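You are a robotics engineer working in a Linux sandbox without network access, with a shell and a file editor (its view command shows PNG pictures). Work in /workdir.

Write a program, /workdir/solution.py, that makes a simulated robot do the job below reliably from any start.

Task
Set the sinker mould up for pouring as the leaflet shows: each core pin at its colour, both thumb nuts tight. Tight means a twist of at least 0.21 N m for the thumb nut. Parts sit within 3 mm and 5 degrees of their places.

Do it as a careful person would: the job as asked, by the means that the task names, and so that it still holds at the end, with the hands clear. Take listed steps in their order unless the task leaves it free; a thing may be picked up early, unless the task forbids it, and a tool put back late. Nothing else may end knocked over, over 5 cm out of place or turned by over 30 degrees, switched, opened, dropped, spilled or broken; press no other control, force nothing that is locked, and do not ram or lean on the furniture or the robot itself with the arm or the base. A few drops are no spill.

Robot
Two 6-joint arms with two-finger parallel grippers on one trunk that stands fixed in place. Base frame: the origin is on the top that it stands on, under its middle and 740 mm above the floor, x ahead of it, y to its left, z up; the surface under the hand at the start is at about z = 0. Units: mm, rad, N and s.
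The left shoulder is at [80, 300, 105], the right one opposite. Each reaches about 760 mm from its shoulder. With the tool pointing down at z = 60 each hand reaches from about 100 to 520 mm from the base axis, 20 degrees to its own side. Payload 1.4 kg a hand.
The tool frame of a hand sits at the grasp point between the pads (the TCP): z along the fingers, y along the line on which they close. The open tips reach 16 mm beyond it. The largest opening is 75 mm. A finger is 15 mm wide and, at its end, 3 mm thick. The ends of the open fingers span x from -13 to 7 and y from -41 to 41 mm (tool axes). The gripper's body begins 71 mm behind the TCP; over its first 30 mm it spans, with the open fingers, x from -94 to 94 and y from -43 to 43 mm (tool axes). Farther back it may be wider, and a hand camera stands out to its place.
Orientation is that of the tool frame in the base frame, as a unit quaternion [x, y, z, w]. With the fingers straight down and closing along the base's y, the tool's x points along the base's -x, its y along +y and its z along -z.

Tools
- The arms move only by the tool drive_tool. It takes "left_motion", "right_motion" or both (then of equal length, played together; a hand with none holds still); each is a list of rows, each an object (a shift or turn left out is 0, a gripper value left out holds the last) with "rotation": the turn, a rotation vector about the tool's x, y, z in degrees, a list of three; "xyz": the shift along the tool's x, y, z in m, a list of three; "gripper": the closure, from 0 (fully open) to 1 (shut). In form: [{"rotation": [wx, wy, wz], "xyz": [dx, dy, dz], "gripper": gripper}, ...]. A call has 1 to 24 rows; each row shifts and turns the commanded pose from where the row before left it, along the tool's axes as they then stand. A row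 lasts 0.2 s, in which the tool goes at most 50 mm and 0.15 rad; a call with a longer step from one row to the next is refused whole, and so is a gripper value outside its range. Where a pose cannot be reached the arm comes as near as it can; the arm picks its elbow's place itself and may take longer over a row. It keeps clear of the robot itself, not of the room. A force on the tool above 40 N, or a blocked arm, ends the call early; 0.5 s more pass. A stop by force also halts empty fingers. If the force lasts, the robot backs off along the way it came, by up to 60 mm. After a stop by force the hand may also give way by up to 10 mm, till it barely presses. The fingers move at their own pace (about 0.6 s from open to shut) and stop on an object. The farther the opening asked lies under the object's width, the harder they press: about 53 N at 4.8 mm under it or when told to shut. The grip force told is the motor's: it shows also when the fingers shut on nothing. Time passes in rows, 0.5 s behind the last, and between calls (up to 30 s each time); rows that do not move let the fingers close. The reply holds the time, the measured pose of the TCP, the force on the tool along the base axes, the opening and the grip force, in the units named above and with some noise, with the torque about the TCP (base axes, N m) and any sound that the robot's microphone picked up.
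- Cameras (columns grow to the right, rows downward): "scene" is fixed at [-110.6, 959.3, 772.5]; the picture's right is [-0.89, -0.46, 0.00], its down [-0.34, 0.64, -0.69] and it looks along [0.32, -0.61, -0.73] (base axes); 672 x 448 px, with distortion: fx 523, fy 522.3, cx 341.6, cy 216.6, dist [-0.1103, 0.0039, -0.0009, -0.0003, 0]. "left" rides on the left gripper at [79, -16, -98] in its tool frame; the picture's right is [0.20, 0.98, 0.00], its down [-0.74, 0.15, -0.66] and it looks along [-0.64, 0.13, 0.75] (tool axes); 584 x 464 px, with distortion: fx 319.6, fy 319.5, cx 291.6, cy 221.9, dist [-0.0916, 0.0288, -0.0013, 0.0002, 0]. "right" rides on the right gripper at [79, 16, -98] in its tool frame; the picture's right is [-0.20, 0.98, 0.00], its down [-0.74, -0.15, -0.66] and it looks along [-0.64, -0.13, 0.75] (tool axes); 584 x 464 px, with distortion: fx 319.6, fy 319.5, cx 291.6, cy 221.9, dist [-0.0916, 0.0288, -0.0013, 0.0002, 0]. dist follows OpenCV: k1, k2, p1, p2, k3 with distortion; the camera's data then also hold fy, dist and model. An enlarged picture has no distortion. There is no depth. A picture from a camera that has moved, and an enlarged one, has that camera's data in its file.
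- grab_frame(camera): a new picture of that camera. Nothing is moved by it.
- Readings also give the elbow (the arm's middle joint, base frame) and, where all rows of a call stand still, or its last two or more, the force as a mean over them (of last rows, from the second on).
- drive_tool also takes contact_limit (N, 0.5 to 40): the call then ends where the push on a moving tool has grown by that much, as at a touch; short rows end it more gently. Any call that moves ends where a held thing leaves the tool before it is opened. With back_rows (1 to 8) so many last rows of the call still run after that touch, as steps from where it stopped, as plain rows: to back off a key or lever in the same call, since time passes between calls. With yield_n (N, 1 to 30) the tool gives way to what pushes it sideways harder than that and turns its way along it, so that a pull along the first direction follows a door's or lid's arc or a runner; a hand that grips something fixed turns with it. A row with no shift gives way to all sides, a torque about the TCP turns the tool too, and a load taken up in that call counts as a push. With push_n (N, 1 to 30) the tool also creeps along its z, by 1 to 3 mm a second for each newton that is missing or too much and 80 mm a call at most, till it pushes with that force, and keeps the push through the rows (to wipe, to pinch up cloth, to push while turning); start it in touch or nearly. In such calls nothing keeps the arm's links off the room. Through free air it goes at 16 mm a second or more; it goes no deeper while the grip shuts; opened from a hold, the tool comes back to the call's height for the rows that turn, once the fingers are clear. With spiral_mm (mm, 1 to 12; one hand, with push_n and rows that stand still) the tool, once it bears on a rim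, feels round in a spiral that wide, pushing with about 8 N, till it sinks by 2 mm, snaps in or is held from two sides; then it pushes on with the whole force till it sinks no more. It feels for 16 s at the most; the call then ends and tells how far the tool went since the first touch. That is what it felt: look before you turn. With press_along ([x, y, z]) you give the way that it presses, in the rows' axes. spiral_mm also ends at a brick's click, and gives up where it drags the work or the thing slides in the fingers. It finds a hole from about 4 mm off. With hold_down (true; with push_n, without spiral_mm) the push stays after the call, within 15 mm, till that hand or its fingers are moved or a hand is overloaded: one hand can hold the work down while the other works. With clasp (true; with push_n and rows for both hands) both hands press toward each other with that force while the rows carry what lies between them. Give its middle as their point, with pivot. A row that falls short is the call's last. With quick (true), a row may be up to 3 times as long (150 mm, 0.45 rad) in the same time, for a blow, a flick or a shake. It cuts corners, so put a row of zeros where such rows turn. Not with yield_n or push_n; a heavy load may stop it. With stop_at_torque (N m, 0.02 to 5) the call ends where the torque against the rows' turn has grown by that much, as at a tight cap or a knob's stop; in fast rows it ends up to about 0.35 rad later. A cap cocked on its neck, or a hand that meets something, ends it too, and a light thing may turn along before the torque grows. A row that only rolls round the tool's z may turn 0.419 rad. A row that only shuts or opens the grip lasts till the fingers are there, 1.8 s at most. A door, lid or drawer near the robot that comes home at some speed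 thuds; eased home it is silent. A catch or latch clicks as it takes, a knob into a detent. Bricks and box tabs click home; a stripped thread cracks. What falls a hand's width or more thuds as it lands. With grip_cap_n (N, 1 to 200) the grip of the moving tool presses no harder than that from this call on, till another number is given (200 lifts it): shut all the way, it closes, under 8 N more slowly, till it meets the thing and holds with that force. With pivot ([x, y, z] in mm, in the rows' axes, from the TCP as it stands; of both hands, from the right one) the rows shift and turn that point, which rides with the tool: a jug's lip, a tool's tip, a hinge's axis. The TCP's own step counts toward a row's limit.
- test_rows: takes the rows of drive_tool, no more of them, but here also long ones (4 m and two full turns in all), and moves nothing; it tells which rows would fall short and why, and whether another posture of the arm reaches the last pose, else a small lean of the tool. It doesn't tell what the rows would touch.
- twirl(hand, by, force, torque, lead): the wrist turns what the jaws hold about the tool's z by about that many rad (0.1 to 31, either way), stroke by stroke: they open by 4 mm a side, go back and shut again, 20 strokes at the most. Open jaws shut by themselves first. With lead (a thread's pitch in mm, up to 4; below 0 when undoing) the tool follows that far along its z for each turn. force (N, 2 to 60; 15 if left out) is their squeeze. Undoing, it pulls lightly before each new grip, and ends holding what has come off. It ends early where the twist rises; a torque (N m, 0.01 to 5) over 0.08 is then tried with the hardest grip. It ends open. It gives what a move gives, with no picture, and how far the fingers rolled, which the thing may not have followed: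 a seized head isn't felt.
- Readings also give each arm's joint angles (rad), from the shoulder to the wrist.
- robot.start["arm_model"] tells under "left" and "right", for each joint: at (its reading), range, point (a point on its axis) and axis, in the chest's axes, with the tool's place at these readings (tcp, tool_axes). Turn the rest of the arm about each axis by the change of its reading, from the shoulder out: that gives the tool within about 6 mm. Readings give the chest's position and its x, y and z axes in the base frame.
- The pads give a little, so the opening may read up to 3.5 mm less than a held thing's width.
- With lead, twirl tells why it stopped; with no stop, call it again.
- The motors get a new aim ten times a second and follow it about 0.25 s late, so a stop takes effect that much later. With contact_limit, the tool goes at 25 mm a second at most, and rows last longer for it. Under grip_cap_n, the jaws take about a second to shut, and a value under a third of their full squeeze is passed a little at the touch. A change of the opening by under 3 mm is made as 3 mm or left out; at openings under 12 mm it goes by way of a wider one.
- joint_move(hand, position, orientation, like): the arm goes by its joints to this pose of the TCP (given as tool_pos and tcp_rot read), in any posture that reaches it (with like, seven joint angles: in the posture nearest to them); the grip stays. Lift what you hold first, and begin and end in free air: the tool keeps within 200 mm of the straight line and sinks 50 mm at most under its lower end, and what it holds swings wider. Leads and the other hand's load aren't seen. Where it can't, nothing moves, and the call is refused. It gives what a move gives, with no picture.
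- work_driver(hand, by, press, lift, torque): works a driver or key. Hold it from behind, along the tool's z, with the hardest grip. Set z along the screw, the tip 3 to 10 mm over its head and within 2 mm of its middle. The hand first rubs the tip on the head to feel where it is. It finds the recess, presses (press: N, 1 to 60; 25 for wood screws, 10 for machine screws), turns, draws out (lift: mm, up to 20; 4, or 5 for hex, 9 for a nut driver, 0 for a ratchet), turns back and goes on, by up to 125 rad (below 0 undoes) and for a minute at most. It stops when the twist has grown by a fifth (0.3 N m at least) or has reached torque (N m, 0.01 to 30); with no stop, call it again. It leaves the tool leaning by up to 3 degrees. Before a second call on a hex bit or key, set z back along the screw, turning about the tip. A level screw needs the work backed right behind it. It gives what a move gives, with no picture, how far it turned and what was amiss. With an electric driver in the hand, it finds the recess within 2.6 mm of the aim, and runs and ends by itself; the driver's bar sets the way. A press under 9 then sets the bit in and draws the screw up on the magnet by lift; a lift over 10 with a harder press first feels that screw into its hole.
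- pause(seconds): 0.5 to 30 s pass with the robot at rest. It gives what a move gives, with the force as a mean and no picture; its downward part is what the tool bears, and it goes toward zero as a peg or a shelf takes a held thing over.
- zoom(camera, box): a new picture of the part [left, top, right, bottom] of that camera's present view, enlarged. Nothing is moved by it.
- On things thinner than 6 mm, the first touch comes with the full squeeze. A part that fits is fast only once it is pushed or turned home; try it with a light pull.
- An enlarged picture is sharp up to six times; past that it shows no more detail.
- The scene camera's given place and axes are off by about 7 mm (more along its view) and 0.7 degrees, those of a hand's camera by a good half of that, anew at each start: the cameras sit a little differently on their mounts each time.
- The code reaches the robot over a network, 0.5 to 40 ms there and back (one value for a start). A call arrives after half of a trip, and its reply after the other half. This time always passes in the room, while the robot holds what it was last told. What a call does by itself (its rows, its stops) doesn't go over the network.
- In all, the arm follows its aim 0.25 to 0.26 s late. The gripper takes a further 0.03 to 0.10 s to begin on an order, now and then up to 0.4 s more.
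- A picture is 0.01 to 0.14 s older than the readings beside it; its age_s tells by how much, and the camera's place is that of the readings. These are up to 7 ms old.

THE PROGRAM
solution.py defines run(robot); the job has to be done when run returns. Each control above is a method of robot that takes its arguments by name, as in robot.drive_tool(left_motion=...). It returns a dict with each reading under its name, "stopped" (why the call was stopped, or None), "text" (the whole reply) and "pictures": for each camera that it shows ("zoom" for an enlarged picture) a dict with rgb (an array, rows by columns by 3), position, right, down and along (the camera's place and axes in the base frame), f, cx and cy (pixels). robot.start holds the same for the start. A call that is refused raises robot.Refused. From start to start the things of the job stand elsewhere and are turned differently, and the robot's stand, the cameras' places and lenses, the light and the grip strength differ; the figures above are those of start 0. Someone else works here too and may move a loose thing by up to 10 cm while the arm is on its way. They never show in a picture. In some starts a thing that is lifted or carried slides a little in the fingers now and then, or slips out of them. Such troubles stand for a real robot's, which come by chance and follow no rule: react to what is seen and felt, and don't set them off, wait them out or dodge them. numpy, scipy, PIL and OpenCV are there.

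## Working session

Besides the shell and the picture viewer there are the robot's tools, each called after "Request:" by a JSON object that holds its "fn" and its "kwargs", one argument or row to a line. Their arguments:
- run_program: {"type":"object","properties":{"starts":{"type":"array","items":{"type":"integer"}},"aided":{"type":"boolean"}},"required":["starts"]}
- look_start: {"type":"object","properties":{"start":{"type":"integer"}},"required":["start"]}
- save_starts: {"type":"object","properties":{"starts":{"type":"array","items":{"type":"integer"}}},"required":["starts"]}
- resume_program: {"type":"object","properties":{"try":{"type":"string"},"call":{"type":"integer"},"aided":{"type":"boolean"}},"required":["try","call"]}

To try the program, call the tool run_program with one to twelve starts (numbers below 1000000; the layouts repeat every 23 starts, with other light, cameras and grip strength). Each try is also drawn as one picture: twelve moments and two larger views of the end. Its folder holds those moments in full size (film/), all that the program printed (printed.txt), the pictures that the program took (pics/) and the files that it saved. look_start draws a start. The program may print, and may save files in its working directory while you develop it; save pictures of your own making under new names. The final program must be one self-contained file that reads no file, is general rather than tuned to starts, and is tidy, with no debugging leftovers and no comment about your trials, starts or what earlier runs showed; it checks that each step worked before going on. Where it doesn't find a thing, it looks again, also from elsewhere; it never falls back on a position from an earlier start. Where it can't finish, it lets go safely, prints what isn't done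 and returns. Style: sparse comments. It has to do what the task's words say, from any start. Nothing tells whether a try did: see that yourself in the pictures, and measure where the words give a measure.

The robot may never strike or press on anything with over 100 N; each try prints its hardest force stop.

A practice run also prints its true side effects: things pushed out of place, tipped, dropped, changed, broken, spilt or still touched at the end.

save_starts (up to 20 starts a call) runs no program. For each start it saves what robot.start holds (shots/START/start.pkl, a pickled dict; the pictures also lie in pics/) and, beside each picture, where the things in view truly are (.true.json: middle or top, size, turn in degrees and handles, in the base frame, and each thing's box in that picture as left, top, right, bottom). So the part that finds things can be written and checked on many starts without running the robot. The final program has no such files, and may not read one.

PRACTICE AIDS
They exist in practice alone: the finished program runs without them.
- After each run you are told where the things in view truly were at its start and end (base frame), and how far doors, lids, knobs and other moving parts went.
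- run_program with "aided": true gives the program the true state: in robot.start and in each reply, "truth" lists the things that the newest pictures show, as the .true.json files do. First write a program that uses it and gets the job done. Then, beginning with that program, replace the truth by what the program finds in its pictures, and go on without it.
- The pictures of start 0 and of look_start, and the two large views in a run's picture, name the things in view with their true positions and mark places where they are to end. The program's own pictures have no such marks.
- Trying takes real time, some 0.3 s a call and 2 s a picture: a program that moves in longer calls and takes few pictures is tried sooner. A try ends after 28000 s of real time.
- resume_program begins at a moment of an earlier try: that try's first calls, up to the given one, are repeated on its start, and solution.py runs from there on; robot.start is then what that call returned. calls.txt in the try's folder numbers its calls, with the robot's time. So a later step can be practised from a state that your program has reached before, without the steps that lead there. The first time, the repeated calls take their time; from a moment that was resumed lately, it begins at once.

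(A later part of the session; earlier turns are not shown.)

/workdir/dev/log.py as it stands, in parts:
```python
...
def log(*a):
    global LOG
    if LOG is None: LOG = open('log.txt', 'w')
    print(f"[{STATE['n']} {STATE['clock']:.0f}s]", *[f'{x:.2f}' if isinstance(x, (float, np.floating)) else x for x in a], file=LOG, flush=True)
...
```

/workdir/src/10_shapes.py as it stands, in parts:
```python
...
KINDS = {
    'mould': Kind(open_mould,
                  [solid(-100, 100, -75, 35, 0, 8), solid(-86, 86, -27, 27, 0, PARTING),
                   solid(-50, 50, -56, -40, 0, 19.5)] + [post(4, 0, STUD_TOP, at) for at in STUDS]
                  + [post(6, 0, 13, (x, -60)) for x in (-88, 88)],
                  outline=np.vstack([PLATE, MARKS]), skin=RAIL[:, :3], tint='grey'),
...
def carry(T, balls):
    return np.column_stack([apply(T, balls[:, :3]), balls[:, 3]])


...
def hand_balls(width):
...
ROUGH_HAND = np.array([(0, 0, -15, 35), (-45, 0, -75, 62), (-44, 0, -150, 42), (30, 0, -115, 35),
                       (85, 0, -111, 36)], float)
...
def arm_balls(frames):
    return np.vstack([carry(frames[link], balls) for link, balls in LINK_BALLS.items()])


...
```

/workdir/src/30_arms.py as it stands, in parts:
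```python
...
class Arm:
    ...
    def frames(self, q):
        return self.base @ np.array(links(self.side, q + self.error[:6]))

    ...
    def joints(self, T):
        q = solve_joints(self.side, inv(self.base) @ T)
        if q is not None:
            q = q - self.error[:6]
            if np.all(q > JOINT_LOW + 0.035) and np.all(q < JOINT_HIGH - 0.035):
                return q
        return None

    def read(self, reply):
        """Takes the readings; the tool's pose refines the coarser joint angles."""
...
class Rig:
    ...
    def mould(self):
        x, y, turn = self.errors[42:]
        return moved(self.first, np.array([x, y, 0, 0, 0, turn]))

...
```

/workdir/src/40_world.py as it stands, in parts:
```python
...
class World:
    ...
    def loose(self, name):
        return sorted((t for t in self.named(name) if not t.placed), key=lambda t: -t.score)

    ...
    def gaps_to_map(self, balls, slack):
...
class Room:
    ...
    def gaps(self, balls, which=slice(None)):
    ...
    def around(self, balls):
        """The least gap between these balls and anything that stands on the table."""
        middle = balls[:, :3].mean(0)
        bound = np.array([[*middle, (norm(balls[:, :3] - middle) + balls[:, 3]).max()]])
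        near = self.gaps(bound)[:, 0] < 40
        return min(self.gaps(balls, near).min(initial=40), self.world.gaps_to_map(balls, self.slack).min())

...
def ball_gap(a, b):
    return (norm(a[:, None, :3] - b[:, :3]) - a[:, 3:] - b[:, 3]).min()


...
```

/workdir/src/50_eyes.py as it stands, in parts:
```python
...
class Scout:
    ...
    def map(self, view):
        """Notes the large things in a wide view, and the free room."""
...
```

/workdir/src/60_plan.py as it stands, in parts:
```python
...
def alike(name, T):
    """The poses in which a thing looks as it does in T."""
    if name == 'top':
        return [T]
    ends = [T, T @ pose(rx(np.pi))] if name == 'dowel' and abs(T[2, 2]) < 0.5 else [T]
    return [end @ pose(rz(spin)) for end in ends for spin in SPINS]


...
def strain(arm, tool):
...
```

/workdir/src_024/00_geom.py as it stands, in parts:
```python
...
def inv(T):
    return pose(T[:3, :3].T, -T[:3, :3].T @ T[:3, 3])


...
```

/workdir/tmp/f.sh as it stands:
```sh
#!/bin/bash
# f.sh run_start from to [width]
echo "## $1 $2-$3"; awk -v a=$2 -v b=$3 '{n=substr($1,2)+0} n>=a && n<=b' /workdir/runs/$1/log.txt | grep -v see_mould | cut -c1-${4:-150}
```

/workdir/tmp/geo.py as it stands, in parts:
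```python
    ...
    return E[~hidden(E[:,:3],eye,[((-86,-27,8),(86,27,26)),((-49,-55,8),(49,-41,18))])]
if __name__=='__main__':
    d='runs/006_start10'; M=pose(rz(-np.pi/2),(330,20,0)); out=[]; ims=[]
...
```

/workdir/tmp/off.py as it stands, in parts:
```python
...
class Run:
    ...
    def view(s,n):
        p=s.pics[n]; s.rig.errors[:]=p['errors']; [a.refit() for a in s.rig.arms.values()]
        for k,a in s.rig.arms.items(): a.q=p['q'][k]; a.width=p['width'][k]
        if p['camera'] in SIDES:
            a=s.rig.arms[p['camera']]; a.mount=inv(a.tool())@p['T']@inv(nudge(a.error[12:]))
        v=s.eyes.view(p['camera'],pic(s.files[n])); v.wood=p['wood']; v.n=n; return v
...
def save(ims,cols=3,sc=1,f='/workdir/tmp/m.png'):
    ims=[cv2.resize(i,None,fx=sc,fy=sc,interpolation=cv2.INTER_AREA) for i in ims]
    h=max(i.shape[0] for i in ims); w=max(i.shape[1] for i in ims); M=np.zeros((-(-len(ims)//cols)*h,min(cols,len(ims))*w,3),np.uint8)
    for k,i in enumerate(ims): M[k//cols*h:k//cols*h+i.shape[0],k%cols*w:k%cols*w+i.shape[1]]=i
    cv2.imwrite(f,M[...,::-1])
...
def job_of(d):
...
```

```bash
cd /workdir; cp -r src src_025; for s in 60 67; do echo "--- $s"; grep -E '=====|DONE|TROUBLE|STOPPED|LOSE|LOOK_FOR|LAY|PUSH_HOME|CALIBRATE|plan|have (top|p.. b|yellow)' runs/025_start$s/log.txt | grep -v '=====\|DONE' | cut -c1-175 | head -27; done
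```

```text
--- 60
[8 9s] CALIBRATE left
[82 64s] have top[436.1 -56.7   8. ] z[0. 0. 1.] s0.85
[82 64s] have peg board[ 351.9 -287.    -0.1] z[ 0. -0.  1.] s0.79
[82 64s] have pin board[328.  192.9  -0. ] z[0. 0. 1.] s0.82
[82 64s] have yellow[246.7 245.4  14.6] z[-0.82  0.57  0.01] s0.93
[82 64s] plan dowel[471.3 153.   14. ] z[ 0. -0.  1.] s0.89 [-54.  13.  27.] left 0.53 slack 0 grasp [ 9.  0. 18.  0.] z [-0.  0. -1.] q [ 0.43  0.76  1.16  1.27  1.55 -1.47] 
[125 158s] plan dowel[428.3 307.7  14. ] z[0. 0. 1.] s0.89 [54. 13. 27.] left 0.72 slack 1 grasp [ 9.  0. 18.  0.] z [-0. -0. -1.] q [-0.02  0.63  1.37  1.18  1.54 -0.09] stop
[168 217s] plan blue[194.3 147.7   7.7] z[0.83 0.55 0.07] s0.75 [ 33. -45.  26.] left 0.71 slack 0 grasp [ 0. 90. 18.  0.] z [ 0.06  0.04 -1.  ] q [ 0.67 -0.13  2.37  0.91  1.
[317 423s] STOPPED drive_tool stopped in row 2 (left hand): the force on the tool passed its limit at 40 N (the readings are from after the stop); the commanded pose is now th
[317 423s] TROUBLE in install stopped in row 2 (left hand): the force on the tool passed its limit at 40 N (the readings are from after the stop); the commanded pose is now th
[322 429s] plan red[171.8  80.8   6.6] z[-0.77 -0.64 -0.01] s0.77 [-33. -45.  26.] left 0.60 slack 0 grasp [ 0. 90. 18.  0.] z [ 0.01  0.01 -1.  ] q [ 1.23  0.05  2.2   0.91  
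[329 439s] LOSE red[171.8  80.8   6.6] z[-0.77 -0.64 -0.01] s0.77
[337 443s] plan red[135.8 172.2   6.5] z[-0.83 -0.56 -0.01] s0.63 [-33. -45.  26.] left 0.74 slack 0 grasp [ 0. 90. 18.  0.] z [ 0.01  0.01 -1.  ] q [ 1.27 -0.37  2.56  0.98  
[395 522s] plan blue[284.7 -24.2  30.3] z[ 1.    0.   -0.01] s0.75 [ 33. -45.  26.] left 1.41 slack 0 grasp [ 0. 90. 18.  0.] z [-0.01 -0.   -1.  ] q [0.85 0.64 1.31 1.23 1.53
[441 578s] plan yellow[246.7 245.4  14.6] z[-0.82  0.57  0.01] s0.93 [  0. -45.  26.] left 12.17 slack 1 grasp [ 30. -90.  18.   1.] z [-0.01  0.   -1.  ] q [ 0.29 -0.12  2.35
[457 603s] LAY yellow [170.  190.    6.5] [-0.87 -0.5   0.  ]
[471 626s] plan yellow[170.  190.    6.5] z[-0.87 -0.5   0.  ] s0.93 [  0. -45.  26.] left 0.58 slack 0 grasp [ 0. 90. 18.  0.] z [-0.  0. -1.] q [ 1.01 -0.4   2.57  0.99  1.5
[534 709s] LOSE top[436.1 -56.7   8. ] z[0. 0. 1.] s0.85
[539 713s] TROUBLE in choose there is no way to take the top
[539 713s] TROUBLE in install there is no way to take the top
[547 718s] LOSE top[440.1 -61.5   8. ] z[0. 0. 1.] s0.79
[552 722s] TROUBLE in choose there is no way to take the top
[552 722s] TROUBLE in install there is no way to take the top
[560 727s] LOSE top[442.5 -63.4   8. ] z[0. 0. 1.] s0.78
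[565 731s] TROUBLE in choose there is no way to take the top
[565 731s] TROUBLE in install there is no way to take the top
[573 736s] LOSE top[442.7 -62.2   8. ] z[0. 0. 1.] s0.78
--- 67
[8 9s] CALIBRATE left
[88 67s] have top[379.3 172.2   8. ] z[0. 0. 1.] s0.82
[88 67s] have pin board[321.9 361.4   0.1] z[-0. -0.  1.] s0.79
[88 67s] have peg board[ 303.  -140.9    0.1] z[-0.  0.  1.] s0.93
[88 67s] have yellow[295.5 462.4   7.4] z[-0.63 -0.77  0.07] s0.68
[88 67s] plan dowel[400.5  24.9  14. ] z[0. 0. 1.] s0.85 [-54.  13.  27.] left 0.60 slack 0 grasp [ 9.  0. 18.  0.] z [-0. -0. -1.] q [ 0.77  0.72  1.21  1.26  1.6  -1.54] sto
[130 161s] plan dowel[129.5 275.7  14. ] z[0. 0. 1.] s0.88 [54. 13. 27.] left 6.00 slack 0 grasp [  9. -20.  18.   0.] z [-0.33 -0.09 -0.94] q [ 0.   -0.13  2.45  1.21  1.52  
[176 224s] plan red[235.6 342.6  14.9] z[ 0.95 -0.31  0.02] s0.77 [-33. -45.  26.] left 0.54 slack 0 grasp [ 0. 90. 18.  0.] z [ 0.02 -0.01 -1.  ] q [-0.12 -0.08  2.31  0.96  
[215 271s] plan blue[166.7 435.3   6.6] z[-1.   -0.06 -0.03] s0.68 [ 33. -45.  26.] left 6.47 slack 1 grasp [ -10. -110.   18.    0.] z [-0.32 -0.02 -0.95] q [-0.54  0.21  2.1
[369 473s] LOSE blue[237.3 130.7  27.5] z[1.   0.01 0.  ] s0.68
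[412 514s] TROUBLE in install the blue is not at its place
[412 514s] LOOK_FOR blue
[529 687s] CALIBRATE left
[529 687s] CALIBRATE right
[606 782s] plan blue[236.6 130.7  27.4] z[ 1.   -0.    0.09] s0.68 [ 33. -45.  26.] left 0.69 slack 0 grasp [ 0. 90. 18.  0.] z [ 0.09 -0.   -1.  ] q [0.67 0.05 2.11 0.96 1.66
[697 892s] plan yellow[295.5 462.4   7.4] z[-0.63 -0.77  0.07] s0.68 [  0. -45.  26.] left 14.88 slack 1 grasp [ 68. -90.  18.   1.] z [-0.04 -0.05 -1.  ] q [-0.55  0.16  2.09
[702 897s] LOSE yellow[296.5 468.7   7.1] z[-0.63 -0.78  0.05] s0.74
[707 907s] TROUBLE in choose there is no way to take the yellow
[707 907s] TROUBLE in install there is no way to take the yellow
[707 907s] LOSE yellow[295.4 467.2   7.3] z[-0.63 -0.78  0.05] s0.61
[712 916s] TROUBLE in choose there is no way to take the yellow
[712 916s] TROUBLE in install there is no way to take the yellow
[712 916s] plan yellow[295.3 465.    7.4] z[-0.63 -0.78  0.07] s0.65 [  0. -45.  26.] left 14.66 slack 1 grasp [ 68. -90.  18.   1.] z [-0.04 -0.06 -1.  ] q [-0.56  0.17  2.08
[716 923s] LOSE yellow[296.4 468.2   7.2] z[-0.63 -0.78  0.05] s0.74
[722 933s] TROUBLE in choose there is no way to take the yellow
[722 933s] TROUBLE in install there is no way to take the yellow
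[722 933s] LOSE yellow[295.3 466.6   7.3] z[-0.63 -0.78  0.05] s0.60
```

```bash
cd /workdir && tmp/f.sh 025_start60 168 318 130 | grep -v 'see_mould\|glide z [34][0-9].*() ' | head -34; echo; tmp/f.sh 025_start67 215 370 130 | grep -v 'see_mould\|glide z [34][0-9].*() \| go ' | head -32
```

```text
## 025_start60 168-318
[168 217s] placed dowel 0.92 [-0.21  0.04 -0.01 -0.01  0.03  0.  ]
[168 217s] DONE
[168 217s] ===== ['red', 'yellow', 'blue']
[168 217s] plan blue[194.3 147.7   7.7] z[0.83 0.55 0.07] s0.75 [ 33. -45.  26.] left 0.71 slack 0 grasp [ 0. 90. 18.  0.] z [ 0.0
[170 220s] go left [194. 145.  64.] [ 0.67 -0.19  2.23  1.1   1.61  1.18] err [ 0.3 -2.3 -0.1]
[171 220s] examine left blue[194.3 147.7   7.7] z[0.83 0.55 0.07] s0.75 -> blue[195.1 148.5   7.7] z[0.83 0.55 0.08] s0.65
[177 229s] examine left blue[195.1 148.5   7.7] z[0.83 0.55 0.08] s0.75 -> blue[192.1 146.    8.2] z[ 0.81  0.57 -0.14] s0.61
[181 237s]   glide z 19.62 miss [ 0.2  -0.63 -0.69] (0.1,)  F [-1.2, 1.3, -0.3]
[184 240s] load 0.34 w 12.10 [ 0.06  0.   10.59] [-1.0, -0.0, 0.001]
[189 248s] go left [286. -22.  69.] [0.85 0.61 1.24 1.3  1.54 0.78] err [0.1 1.7 1.2]
[192 249s] load 0.39 w 11.70 [-1.17 -0.05  7.89] [-1.0, 0.0, 0.0]
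[209 275s]   glide z 34.57 miss [-1.28 -0.62  4.44] (0.05, 0.015) 1.50 F [-1.5, 1.7, 2.8]
[210 275s] load 0.43 w 11.70 [-1.06 -0.06  7.79] [-1.0, 0.0, 0.003]
[212 275s] load 0.37 w 11.70 [-1.01 -0.14  7.71] [-1.0, 0.0, 0.005]
[235 312s]   glide z 33.79 miss [-0.88 -0.24  4.84] (0.05, 0.015) 1.50 F [-0.7, 0.6, 6.9]
[236 312s] load 0.34 w 11.70 [-1.01 -0.14  7.71] [-1.0, 0.0, 0.005]
[238 312s] load 0.41 w 11.70 [-0.95 -0.1   7.61] [-1.0, 0.0, 0.007]
[261 348s]   glide z 33.30 miss [-1.26 -0.05  4.61] (0.05, 0.015) 1.50 F [-1.8, 2.3, 8.5]
[262 348s] load 0.38 w 11.70 [-0.95 -0.08  7.56] [-1.0, 0.0, 0.01]
[264 348s] load 0.38 w 11.70 [-1.04 -0.1   7.71] [-1.0, 0.0, 0.008]
[287 385s]   glide z 33.12 miss [-1.7  -0.09  4.37] (0.05, 0.015) 1.50 F [0.0, -1.3, 8.7]
[288 385s] load 0.38 w 11.70 [-0.97 -0.16  7.57] [-1.0, 0.0, 0.011]
[290 385s] load 0.37 w 11.70 [-0.84 -0.18  7.39] [-1.0, 0.0, 0.013]
[313 421s]   glide z 32.71 miss [-2.43 -0.2   4.64] (0.05, 0.015) 1.50 F [0.6, -2.0, 10.4]
[314 421s] load 0.32 w 11.70 [-0.84 -0.18  7.39] [-1.0, 0.0, 0.013]
[317 423s] STOPPED drive_tool stopped in row 2 (left hand): the force on the tool passed its limit at 40 N (the readings are from 
[317 423s] TROUBLE in install stopped in row 2 (left hand): the force on the tool passed its limit at 40 N (the readings are from 
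[317 423s] MISHAP free_hands

## 025_start67 215-370
[215 271s] placed red 0.79 [-0.58 -0.18 -0.13  0.83 -0.01 -0.5 ]
[215 271s] DONE
[215 271s] ===== ['yellow', 'blue']
[215 271s] plan blue[166.7 435.3   6.6] z[-1.   -0.06 -0.03] s0.68 [ 33. -45.  26.] left 6.47 slack 1 grasp [ -10. -110.   18.    
[218 278s] examine left blue[166.7 435.3   6.6] z[-1.   -0.06 -0.03] s0.68 -> blue[164.9 439.5   7.5] z[-0.99 -0.08 -0.07] s0.63
[221 283s] examine left blue[164.9 439.5   7.5] z[-0.99 -0.08 -0.07] s0.68 -> blue[164.3 439.2   9.6] z[-0.97 -0.06 -0.23] s0.56
[225 290s]   glide z 23.32 miss [-0.68 -0.55 -0.07] (0.1,)  F [0.8, 0.3, 0.1]
[228 294s] load 0.28 w 11.60 [ 8.35  0.   14.94] [0.938, 0.0, 0.347]
[240 313s] load 0.33 w 11.60 [ 8.35  0.   14.94] [0.938, 0.0, 0.347]
[259 342s]   glide z 37.07 miss [-0.04 -0.33  3.75] (0.05, 0.015) 1.50 F [-1.0, 0.1, 5.7]
[260 342s] load 0.34 w 11.60 [ 8.35  0.   14.94] [0.938, 0.0, 0.347]
[262 342s] load 0.38 w 11.60 [ 8.96  0.1  15.98] [0.915, 0.0, 0.403]
[273 357s]   glide z 36.90 miss [-0.05  0.1   3.54] (0.05, 0.015) 1.50 F [-3.1, -0.4, 3.9]
[274 357s] load 0.39 w 11.60 [10.31  0.19 15.28] [0.914, 0.0, 0.407]
[276 357s] load 0.39 w 11.60 [10.18  0.33 15.49] [0.911, 0.0, 0.412]
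[285 369s]   glide z 35.83 miss [-0.04 -0.74  4.43] (0.05, 0.015) 1.50 F [-1.4, 0.3, 5.9]
[286 369s] load 0.36 w 11.60 [11.95  0.3  13.55] [0.908, 0.0, 0.418]
[288 369s] load 0.42 w 11.60 [12.08  0.56 13.26] [0.908, 0.0, 0.42]
[311 406s]   glide z 32.17 miss [ 3.28 -0.96  7.35] (0.05, 0.015) 1.50 F [-5.7, 0.7, 13.7]
[312 406s] load 0.40 w 11.60 [ 8.1   0.59 15.82] [0.907, 0.0, 0.421]
[314 406s] load 0.39 w 11.60 [ 8.07  0.65 15.84] [0.906, 0.0, 0.422]
[337 443s]   glide z 36.76 miss [-0.93  1.8   1.55] (0.05, 0.015) 1.50 F [-1.7, 0.5, 4.3]
[338 443s] load 0.32 w 11.60 [ 8.07  0.65 15.84] [0.906, 0.0, 0.422]
[345 447s] placed blue 0.57 [-3.01 -0.91 -1.34  0.04 -0.01 -1.43]
[345 447s] MISHAP free_hands
[353 454s] placed blue 0.78 [-3.42 -0.5  -0.47  3.58  0.06  0.57]
[353 454s] MISHAP free_hands
[357 458s] placed blue 0.68 [-3.82 -0.9   2.06  0.41 -0.01 -2.31]
[357 458s] MISHAP free_hands
[363 467s] placed blue 0.78 [-3.5  -0.66  0.18  4.89 -0.02 -0.31]
[363 467s] MISHAP free_hands
```

```bash
cd /workdir && cat > tmp/t.py <<'E'
exec(open('/workdir/tmp/off.py').read())
ims=[]
for d,ns in (('025_start60',(240,316)),('025_start67',(280,700))):
    r=Run('/workdir/runs/'+d)
    loads=[int(m[1]) for m in re.finditer(r'\[(\d+) \S+ (load|examine)',open(r.d+'/log.txt').read())]
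    for n in ns:
        n=max(k for k in loads if k<=n); ims.append(r.view(n).rgb)
    im=cv2.imread(r.d+'/map.png')[...,::-1]; ims.append(im[:,100:684])
save(ims,3,.8)
E
python tmp/t.py
```

```text
(no output)
```

View /workdir/tmp/m.png

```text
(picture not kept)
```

```bash
cd /workdir; cat > tmp/why.py <<'E'
exec(open('/workdir/tmp/off.py').read())
def parts(room,q,w):
    arm=room.arm; fr=arm.frames(q); hand=carry(fr[-1],hand_balls(round(w))); limbs=arm_balls(fr); rough=np.vstack([limbs,carry(fr[-1],ROUGH_HAND)])
    g=room.gaps(hand).min(1); i=g.argmin(); m=room.world.gaps_to_map(hand,room.slack)
    return f"things {g[i]:.1f}@{inv(room.frames[i])[:3,3].round()} map {m.min():.1f}@{hand[m.argmin()].round()} limbs {room.around(limbs[-4:]):.0f} other {ball_gap(rough[2:],room.balls)+15:.0f} floor {(hand[:,2]-hand[:,3]).min():.1f}"
def why(d,name,slack=12):
    j=job_of('/workdir/runs/'+d); t=j.world.loose(name)[0]; slot=[s for v in j.steps.values() for s in v if s.name==name][0]
    print(t.at,t.T[:3,2],[(a.name,a.q) for a in j.arms])
    for arm in j.arms:
        room=j.room(arm,[t],slack); g=KINDS[name].grasp
        for g in (g,replace(g,turn=np.pi) if name=='top' else replace(g,tilt=-g.tilt)):
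          for lab,T,w in (('pick',t.T,g.opening),('goal',j.mould.T@slot.T,g.width+8)):
            tools=alike(name,T)@inv(g.hold); s,tool=min(((strain(arm,x),x) for x in tools),key=lambda r:r[0])
            print(arm.name,lab,round(s,1),parts(room,arm.joints(tool),w) if s<np.inf else '')
    return j,t,slot
if __name__=='__main__' and len(sys.argv)>2: why(*sys.argv[1:])
E
python tmp/why.py 025_start60 top; python tmp/why.py 025_start67 yellow
```

```text
[440.85 -63.01   8.  ] [0. 0. 1.] [('left', array([-0.  , -0.45,  1.6 ,  1.4 ,  1.57, -0.  ])), ('right', array([-0.51, -0.45,  1.61,  1.39,  1.56, -0.01]))]
left pick inf 
left goal 0.2 things 2.5@[286.   9.  26.] map 179.9@[365.   5.  35.   0.] limbs 40 other 212 floor 35.0
left pick inf 
left goal inf 
right pick 1.1 things 35.7@[311.   9.   4.] map 43.6@[525.  -1.  77.   6.] limbs 40 other 226 floor 9.0
right goal inf 
right pick inf 
right goal 0.1 things 2.5@[286.   9.  26.] map 179.9@[365.   2.  35.   0.] limbs 40 other 182 floor 35.0
[295.48 464.5    7.41] [-0.63 -0.78  0.07] [('left', array([-0.5 , -0.45,  1.6 ,  1.4 ,  1.57, -0.  ])), ('right', array([-0.01, -0.45,  1.6 ,  1.4 ,  1.57, -0.01]))]
left pick inf 
left goal 0.1 things 2.5@[234. 161.  10.] map 191.8@[332. 129. 105.   6.] limbs 40 other 177 floor 22.0
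left pick 0.2 things 18.9@[322. 362.   4.] map 7.3@[325. 559.  65.   6.] limbs 38 other 289 floor 3.1
left goal 4.3 things -3.7@[234. 161.  10.] map 194.3@[325.  84. 123.  18.] limbs 40 other 139 floor 15.8
right pick inf 
right goal 1.1 things -0.9@[234. 161.  10.] map 187.0@[332. 109.  94.   6.] limbs 40 other 135 floor 18.6
right pick inf 
right goal 1.4 things -0.9@[234. 161.  10.] map 201.6@[325. 112. 140.  18.] limbs 40 other 123 floor 18.6
```

```bash
cd /workdir; wc -l src/*; cat build.sh
```

```text
   145 src/00_geom.py
   347 src/10_shapes.py
   326 src/20_vision.py
   282 src/30_arms.py
   178 src/40_world.py
   371 src/50_eyes.py
   176 src/60_plan.py
   240 src/70_work.py
   376 src/80_job.py
  2441 total
#!/bin/bash
# build.sh [dev tails...]
cat src/*.py > solution.py
if [ $# -gt 0 ]; then cat dev/log.py >> solution.py; for t in "$@"; do cat dev/$t.py >> solution.py; done; fi
python -m pyflakes solution.py 2>/dev/null | head; python -c "import ast;ast.parse(open('solution.py').read())"
```

```bash
cd /workdir; cat src/60_plan.py
```

```text
# ---------------------------------------------------------------- choosing a grasp

SPINS = np.arange(24) * np.pi / 12


@dataclass
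class Plan:
    cost: float = np.inf
    room: Room = None
    grasp: Grasp = None
    pick: np.ndarray = None  # the tool's pose at the thing
    stop: np.ndarray = None  # where the thing is put down on its way, if it has to be


def end_grasp(tilt):
    """A slanted grasp on a lying dowel's end, by the low corner of the fingertips."""
    down = ry(tilt - np.sign(tilt) * np.pi / 2)[:, 2]
    corner = (-4 if tilt > 0 else 7, 0, TIP)
    return replace(KINDS['dowel'].grasp, pinch=tuple(corner - 3.8 * down), tilt=tilt, aside=True,
                   toll=3 * (tilt < -0.8))


def grasps(name, cramped):
    """The ways in which a kind of part can be held."""
    plain = KINDS[name].grasp
    ways = [replace(plain, tilt=plain.tilt + tilt) for tilt in np.radians([0, -10, 10, -20, 20, -30, 30])]
    if name == 'top':
        ways += [replace(way, turn=np.pi) for way in ways]
    elif name == 'dowel':
        ways += [replace(plain, tilt=tilt, along=0, pinch=(0, 0, TIP - 3)) for tilt in np.radians([70, 90, 110])]
        ways += [replace(plain, tilt=tilt) for tilt in np.radians([-40, 40, 48]) if cramped]
        ways += map(end_grasp, np.radians([55, 58, -45, -50]))
    elif name in COLOURS:
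        ways += [replace(way, tilt=-way.tilt) for way in ways]
        if cramped:
            ways += ([replace(way, along=along, toll=1) for way in ways for along in (-10, 10)]
                     + [replace(way, along=along, width=3, pinch=(0, 0, TIP - 3), aside=True)
                        for way in ways for along in (30, 50, 68)])
    return ways + [replace(way, play=max(8, 13 - way.width), toll=way.toll + 2) for way in ways if cramped]


def alike(name, T):
    """The poses in which a thing looks as it does in T."""
    if name == 'top':
        return [T]
    ends = [T, T @ pose(rx(np.pi))] if name == 'dowel' and abs(T[2, 2]) < 0.5 else [T]
    return [end @ pose(rz(spin)) for end in ends for spin in SPINS]


def above(arm, T, lift):
    """Joint angles for the pose T lifted: leaning where the wrist must, and backing off the arm's foot."""
    out = (T[:3, 3] - arm.base[:3, 3]) * (1, 1, 0)
    way = T[:3, 2] / T[2, 2] if norm(out) < 115 and out @ T[:3, 2] < 0 else UP
    for share in (1, 0.5, 0):
        q = arm.joints(shift(*lift * share * way) @ T)
        if q is not None:
            return raised(arm, q, T[2, 3] + lift)
    raise Trouble('out of reach')


def strain(arm, tool):
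    lean = angle(tool[:3, 2], -UP)
    q = arm.joints(tool) if lean < 1.1 and abs(tool[2, 1]) < 0.55 else None
    if q is None:
        return np.inf
    tight = np.maximum(0, 0.2 - np.minimum(q - JOINT_LOW, JOINT_HIGH - q)) @ (9, 9, 9, 3, 9, 9)
    wrist = apply(inv(arm.foot) @ tool, np.negative(HAND))
    return (5 * lean ** 2 + 2 * lean + tight + 4 * max(0, 1.1 - q[2]) + max(0, 150 - norm(wrist[:2])) / 40
            + 0.1 * abs(q[5]) + 0.1 * abs(q[5] - arm.q[5]))


def crowding(room, tool, grasp):
    cost, wide = 0., grasp.opening
    for lift, width, least, liked in ((0, wide, 0.2, 2), (0, grasp.width, -0.5, 1), (1, wide + 7, -9, 3),
                                      (10, wide, 2, 12), (45, wide, 4, 20)):
        gap = room.at(above(room.arm, tool, lift), width)
        if gap < least:
            return np.inf
        cost += 2 * min(1, max(0, 1 - gap / liked))
    return cost


def best_tool(room, name, T, grasp, limit=np.inf, hold=None):
    """The cost and the pose of the best way to have the tool at a thing in T."""
    def repeats(tool):
        return sum(norm(between(tool, bad) * np.repeat([1, 60], 3)) < 25 for bad in room.world.shunned)

    tools = alike(name, T) @ inv(grasp.hold if hold is None else hold)
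    rated = [(strain(room.arm, tool), tool) for tool in tools if tool[2, 2] < -0.4]
    best = None
    for cost, tool in sorted(rated, key=lambda r: r[0]):
        if cost >= limit:
            break
        cost += crowding(room, tool, grasp) + 3 * repeats(tool)
        if cost < limit:
            limit, best = cost, tool
    return (np.inf, None) if best is None else (limit, best)


class Planner:
    """Chooses arm and grasp for taking a thing to its goal, by way of the table where it must."""

    def __init__(self, scout, thing, goal, slack):
        self.thing = thing
        self.halfway = (thing.at + goal[:3, 3]) / 2
        self.ways = []
        for arm in scout.arms:
            room = scout.room(arm, [thing], slack)
            self.ways += [(room, grasp, grasp.toll + 2 * (arm not in scout.ready), self.at_goal(room, goal, grasp))
                          for grasp in grasps(thing.name, slack > 0)]
        self.ways = sorted((way for way in self.ways if way[3] < np.inf), key=lambda way: way[2] + way[3])
        if all(grasp.aside for _, grasp, _, _ in self.ways):
            self.ways = []

    def at_goal(self, room, goal, grasp):
        name, hold = self.thing.name, grasp.hold
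        if grasp.aside:
            return 12.
        if name == 'nut' and grasp.tilt:
            return np.inf
        entry = shift(0, 0, self.thing.kind.catches[0] + 8) @ goal
        return (best_tool(room, name, goal, replace(grasp, play=8))[0]
                + min(strain(room.arm, T @ inv(hold)) for T in alike(name, entry)) / 2)

    def take(self, room, T, grasp, limit=np.inf):
        if grasp.aside and abs(T[2, 2]) > 0.8:
            return np.inf, None
        return best_tool(room, self.thing.name, T, grasp, limit)

    def direct(self, T, limit=np.inf):
        best = Plan(limit)
        for room, grasp, toll, onward in self.ways:
            if toll + onward < best.cost:
                cost, tool = self.take(room, T, grasp, best.cost - toll - onward)
                if tool is not None:
                    best = Plan(cost + toll + onward, room, grasp, tool)
        return best

    def by_stop(self, limit):
        best, picks = Plan(limit), []
        for room, grasp, toll, _ in self.ways:
            cost, tool = self.take(room, self.thing.T, grasp, limit - toll - 6)
            if tool is not None and not grasp.aside:
                picks.append(Plan(cost + toll + 6, room, grasp, tool))
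        picks = sorted(picks, key=lambda plan: plan.cost)[:6]
        tried = 0
        for stop in free_places(picks[0].room, self.thing, self.thing.upright, self.halfway) if picks else ():
            onward = self.direct(stop, best.cost - picks[0].cost)
            for plan in picks if onward.room else ():
                cost = plan.cost + onward.cost + norm(stop[:3, 3] - self.halfway) / 150
                cost += self.take(plan.room, stop, plan.grasp, best.cost - cost)[0]
                if cost < best.cost:
                    best = replace(plan, cost=cost, stop=stop)
            tried += best.cost < np.inf
            if tried > 150:
                break
        return best


def free_places(room, thing, upright, near):
    """Poses on bare table where a thing can be put down, the nearest first."""
    world, kind = room.world, thing.kind
    roomy = ((ndimage.distance_transform_edt(world.bare & (world.height == 0), CELL) > 25)
             & (ndimage.distance_transform_edt(world.height < 100, CELL) > 60))
    for foot in world.named('foot'):
        roomy &= norm(GRID - foot.at) > 160
    spots = GRID[::3, ::3][roomy[::3, ::3]]
    balls = balls_of(kind)
    for spot in spots[np.argsort(norm(spots - near))][:200]:
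        if upright:
            places = [pose(rz(a), spot + UP * kind.rest) for a in SPINS[::2 if thing.name == 'top' else 24]]
        else:
            places = [lying(rz(a)[:, 0], spot + UP * kind.grasp.width / 2) for a in SPINS[::2]]
        yield from (T for T in places if room.around(carry(T, balls)) > 15)
```

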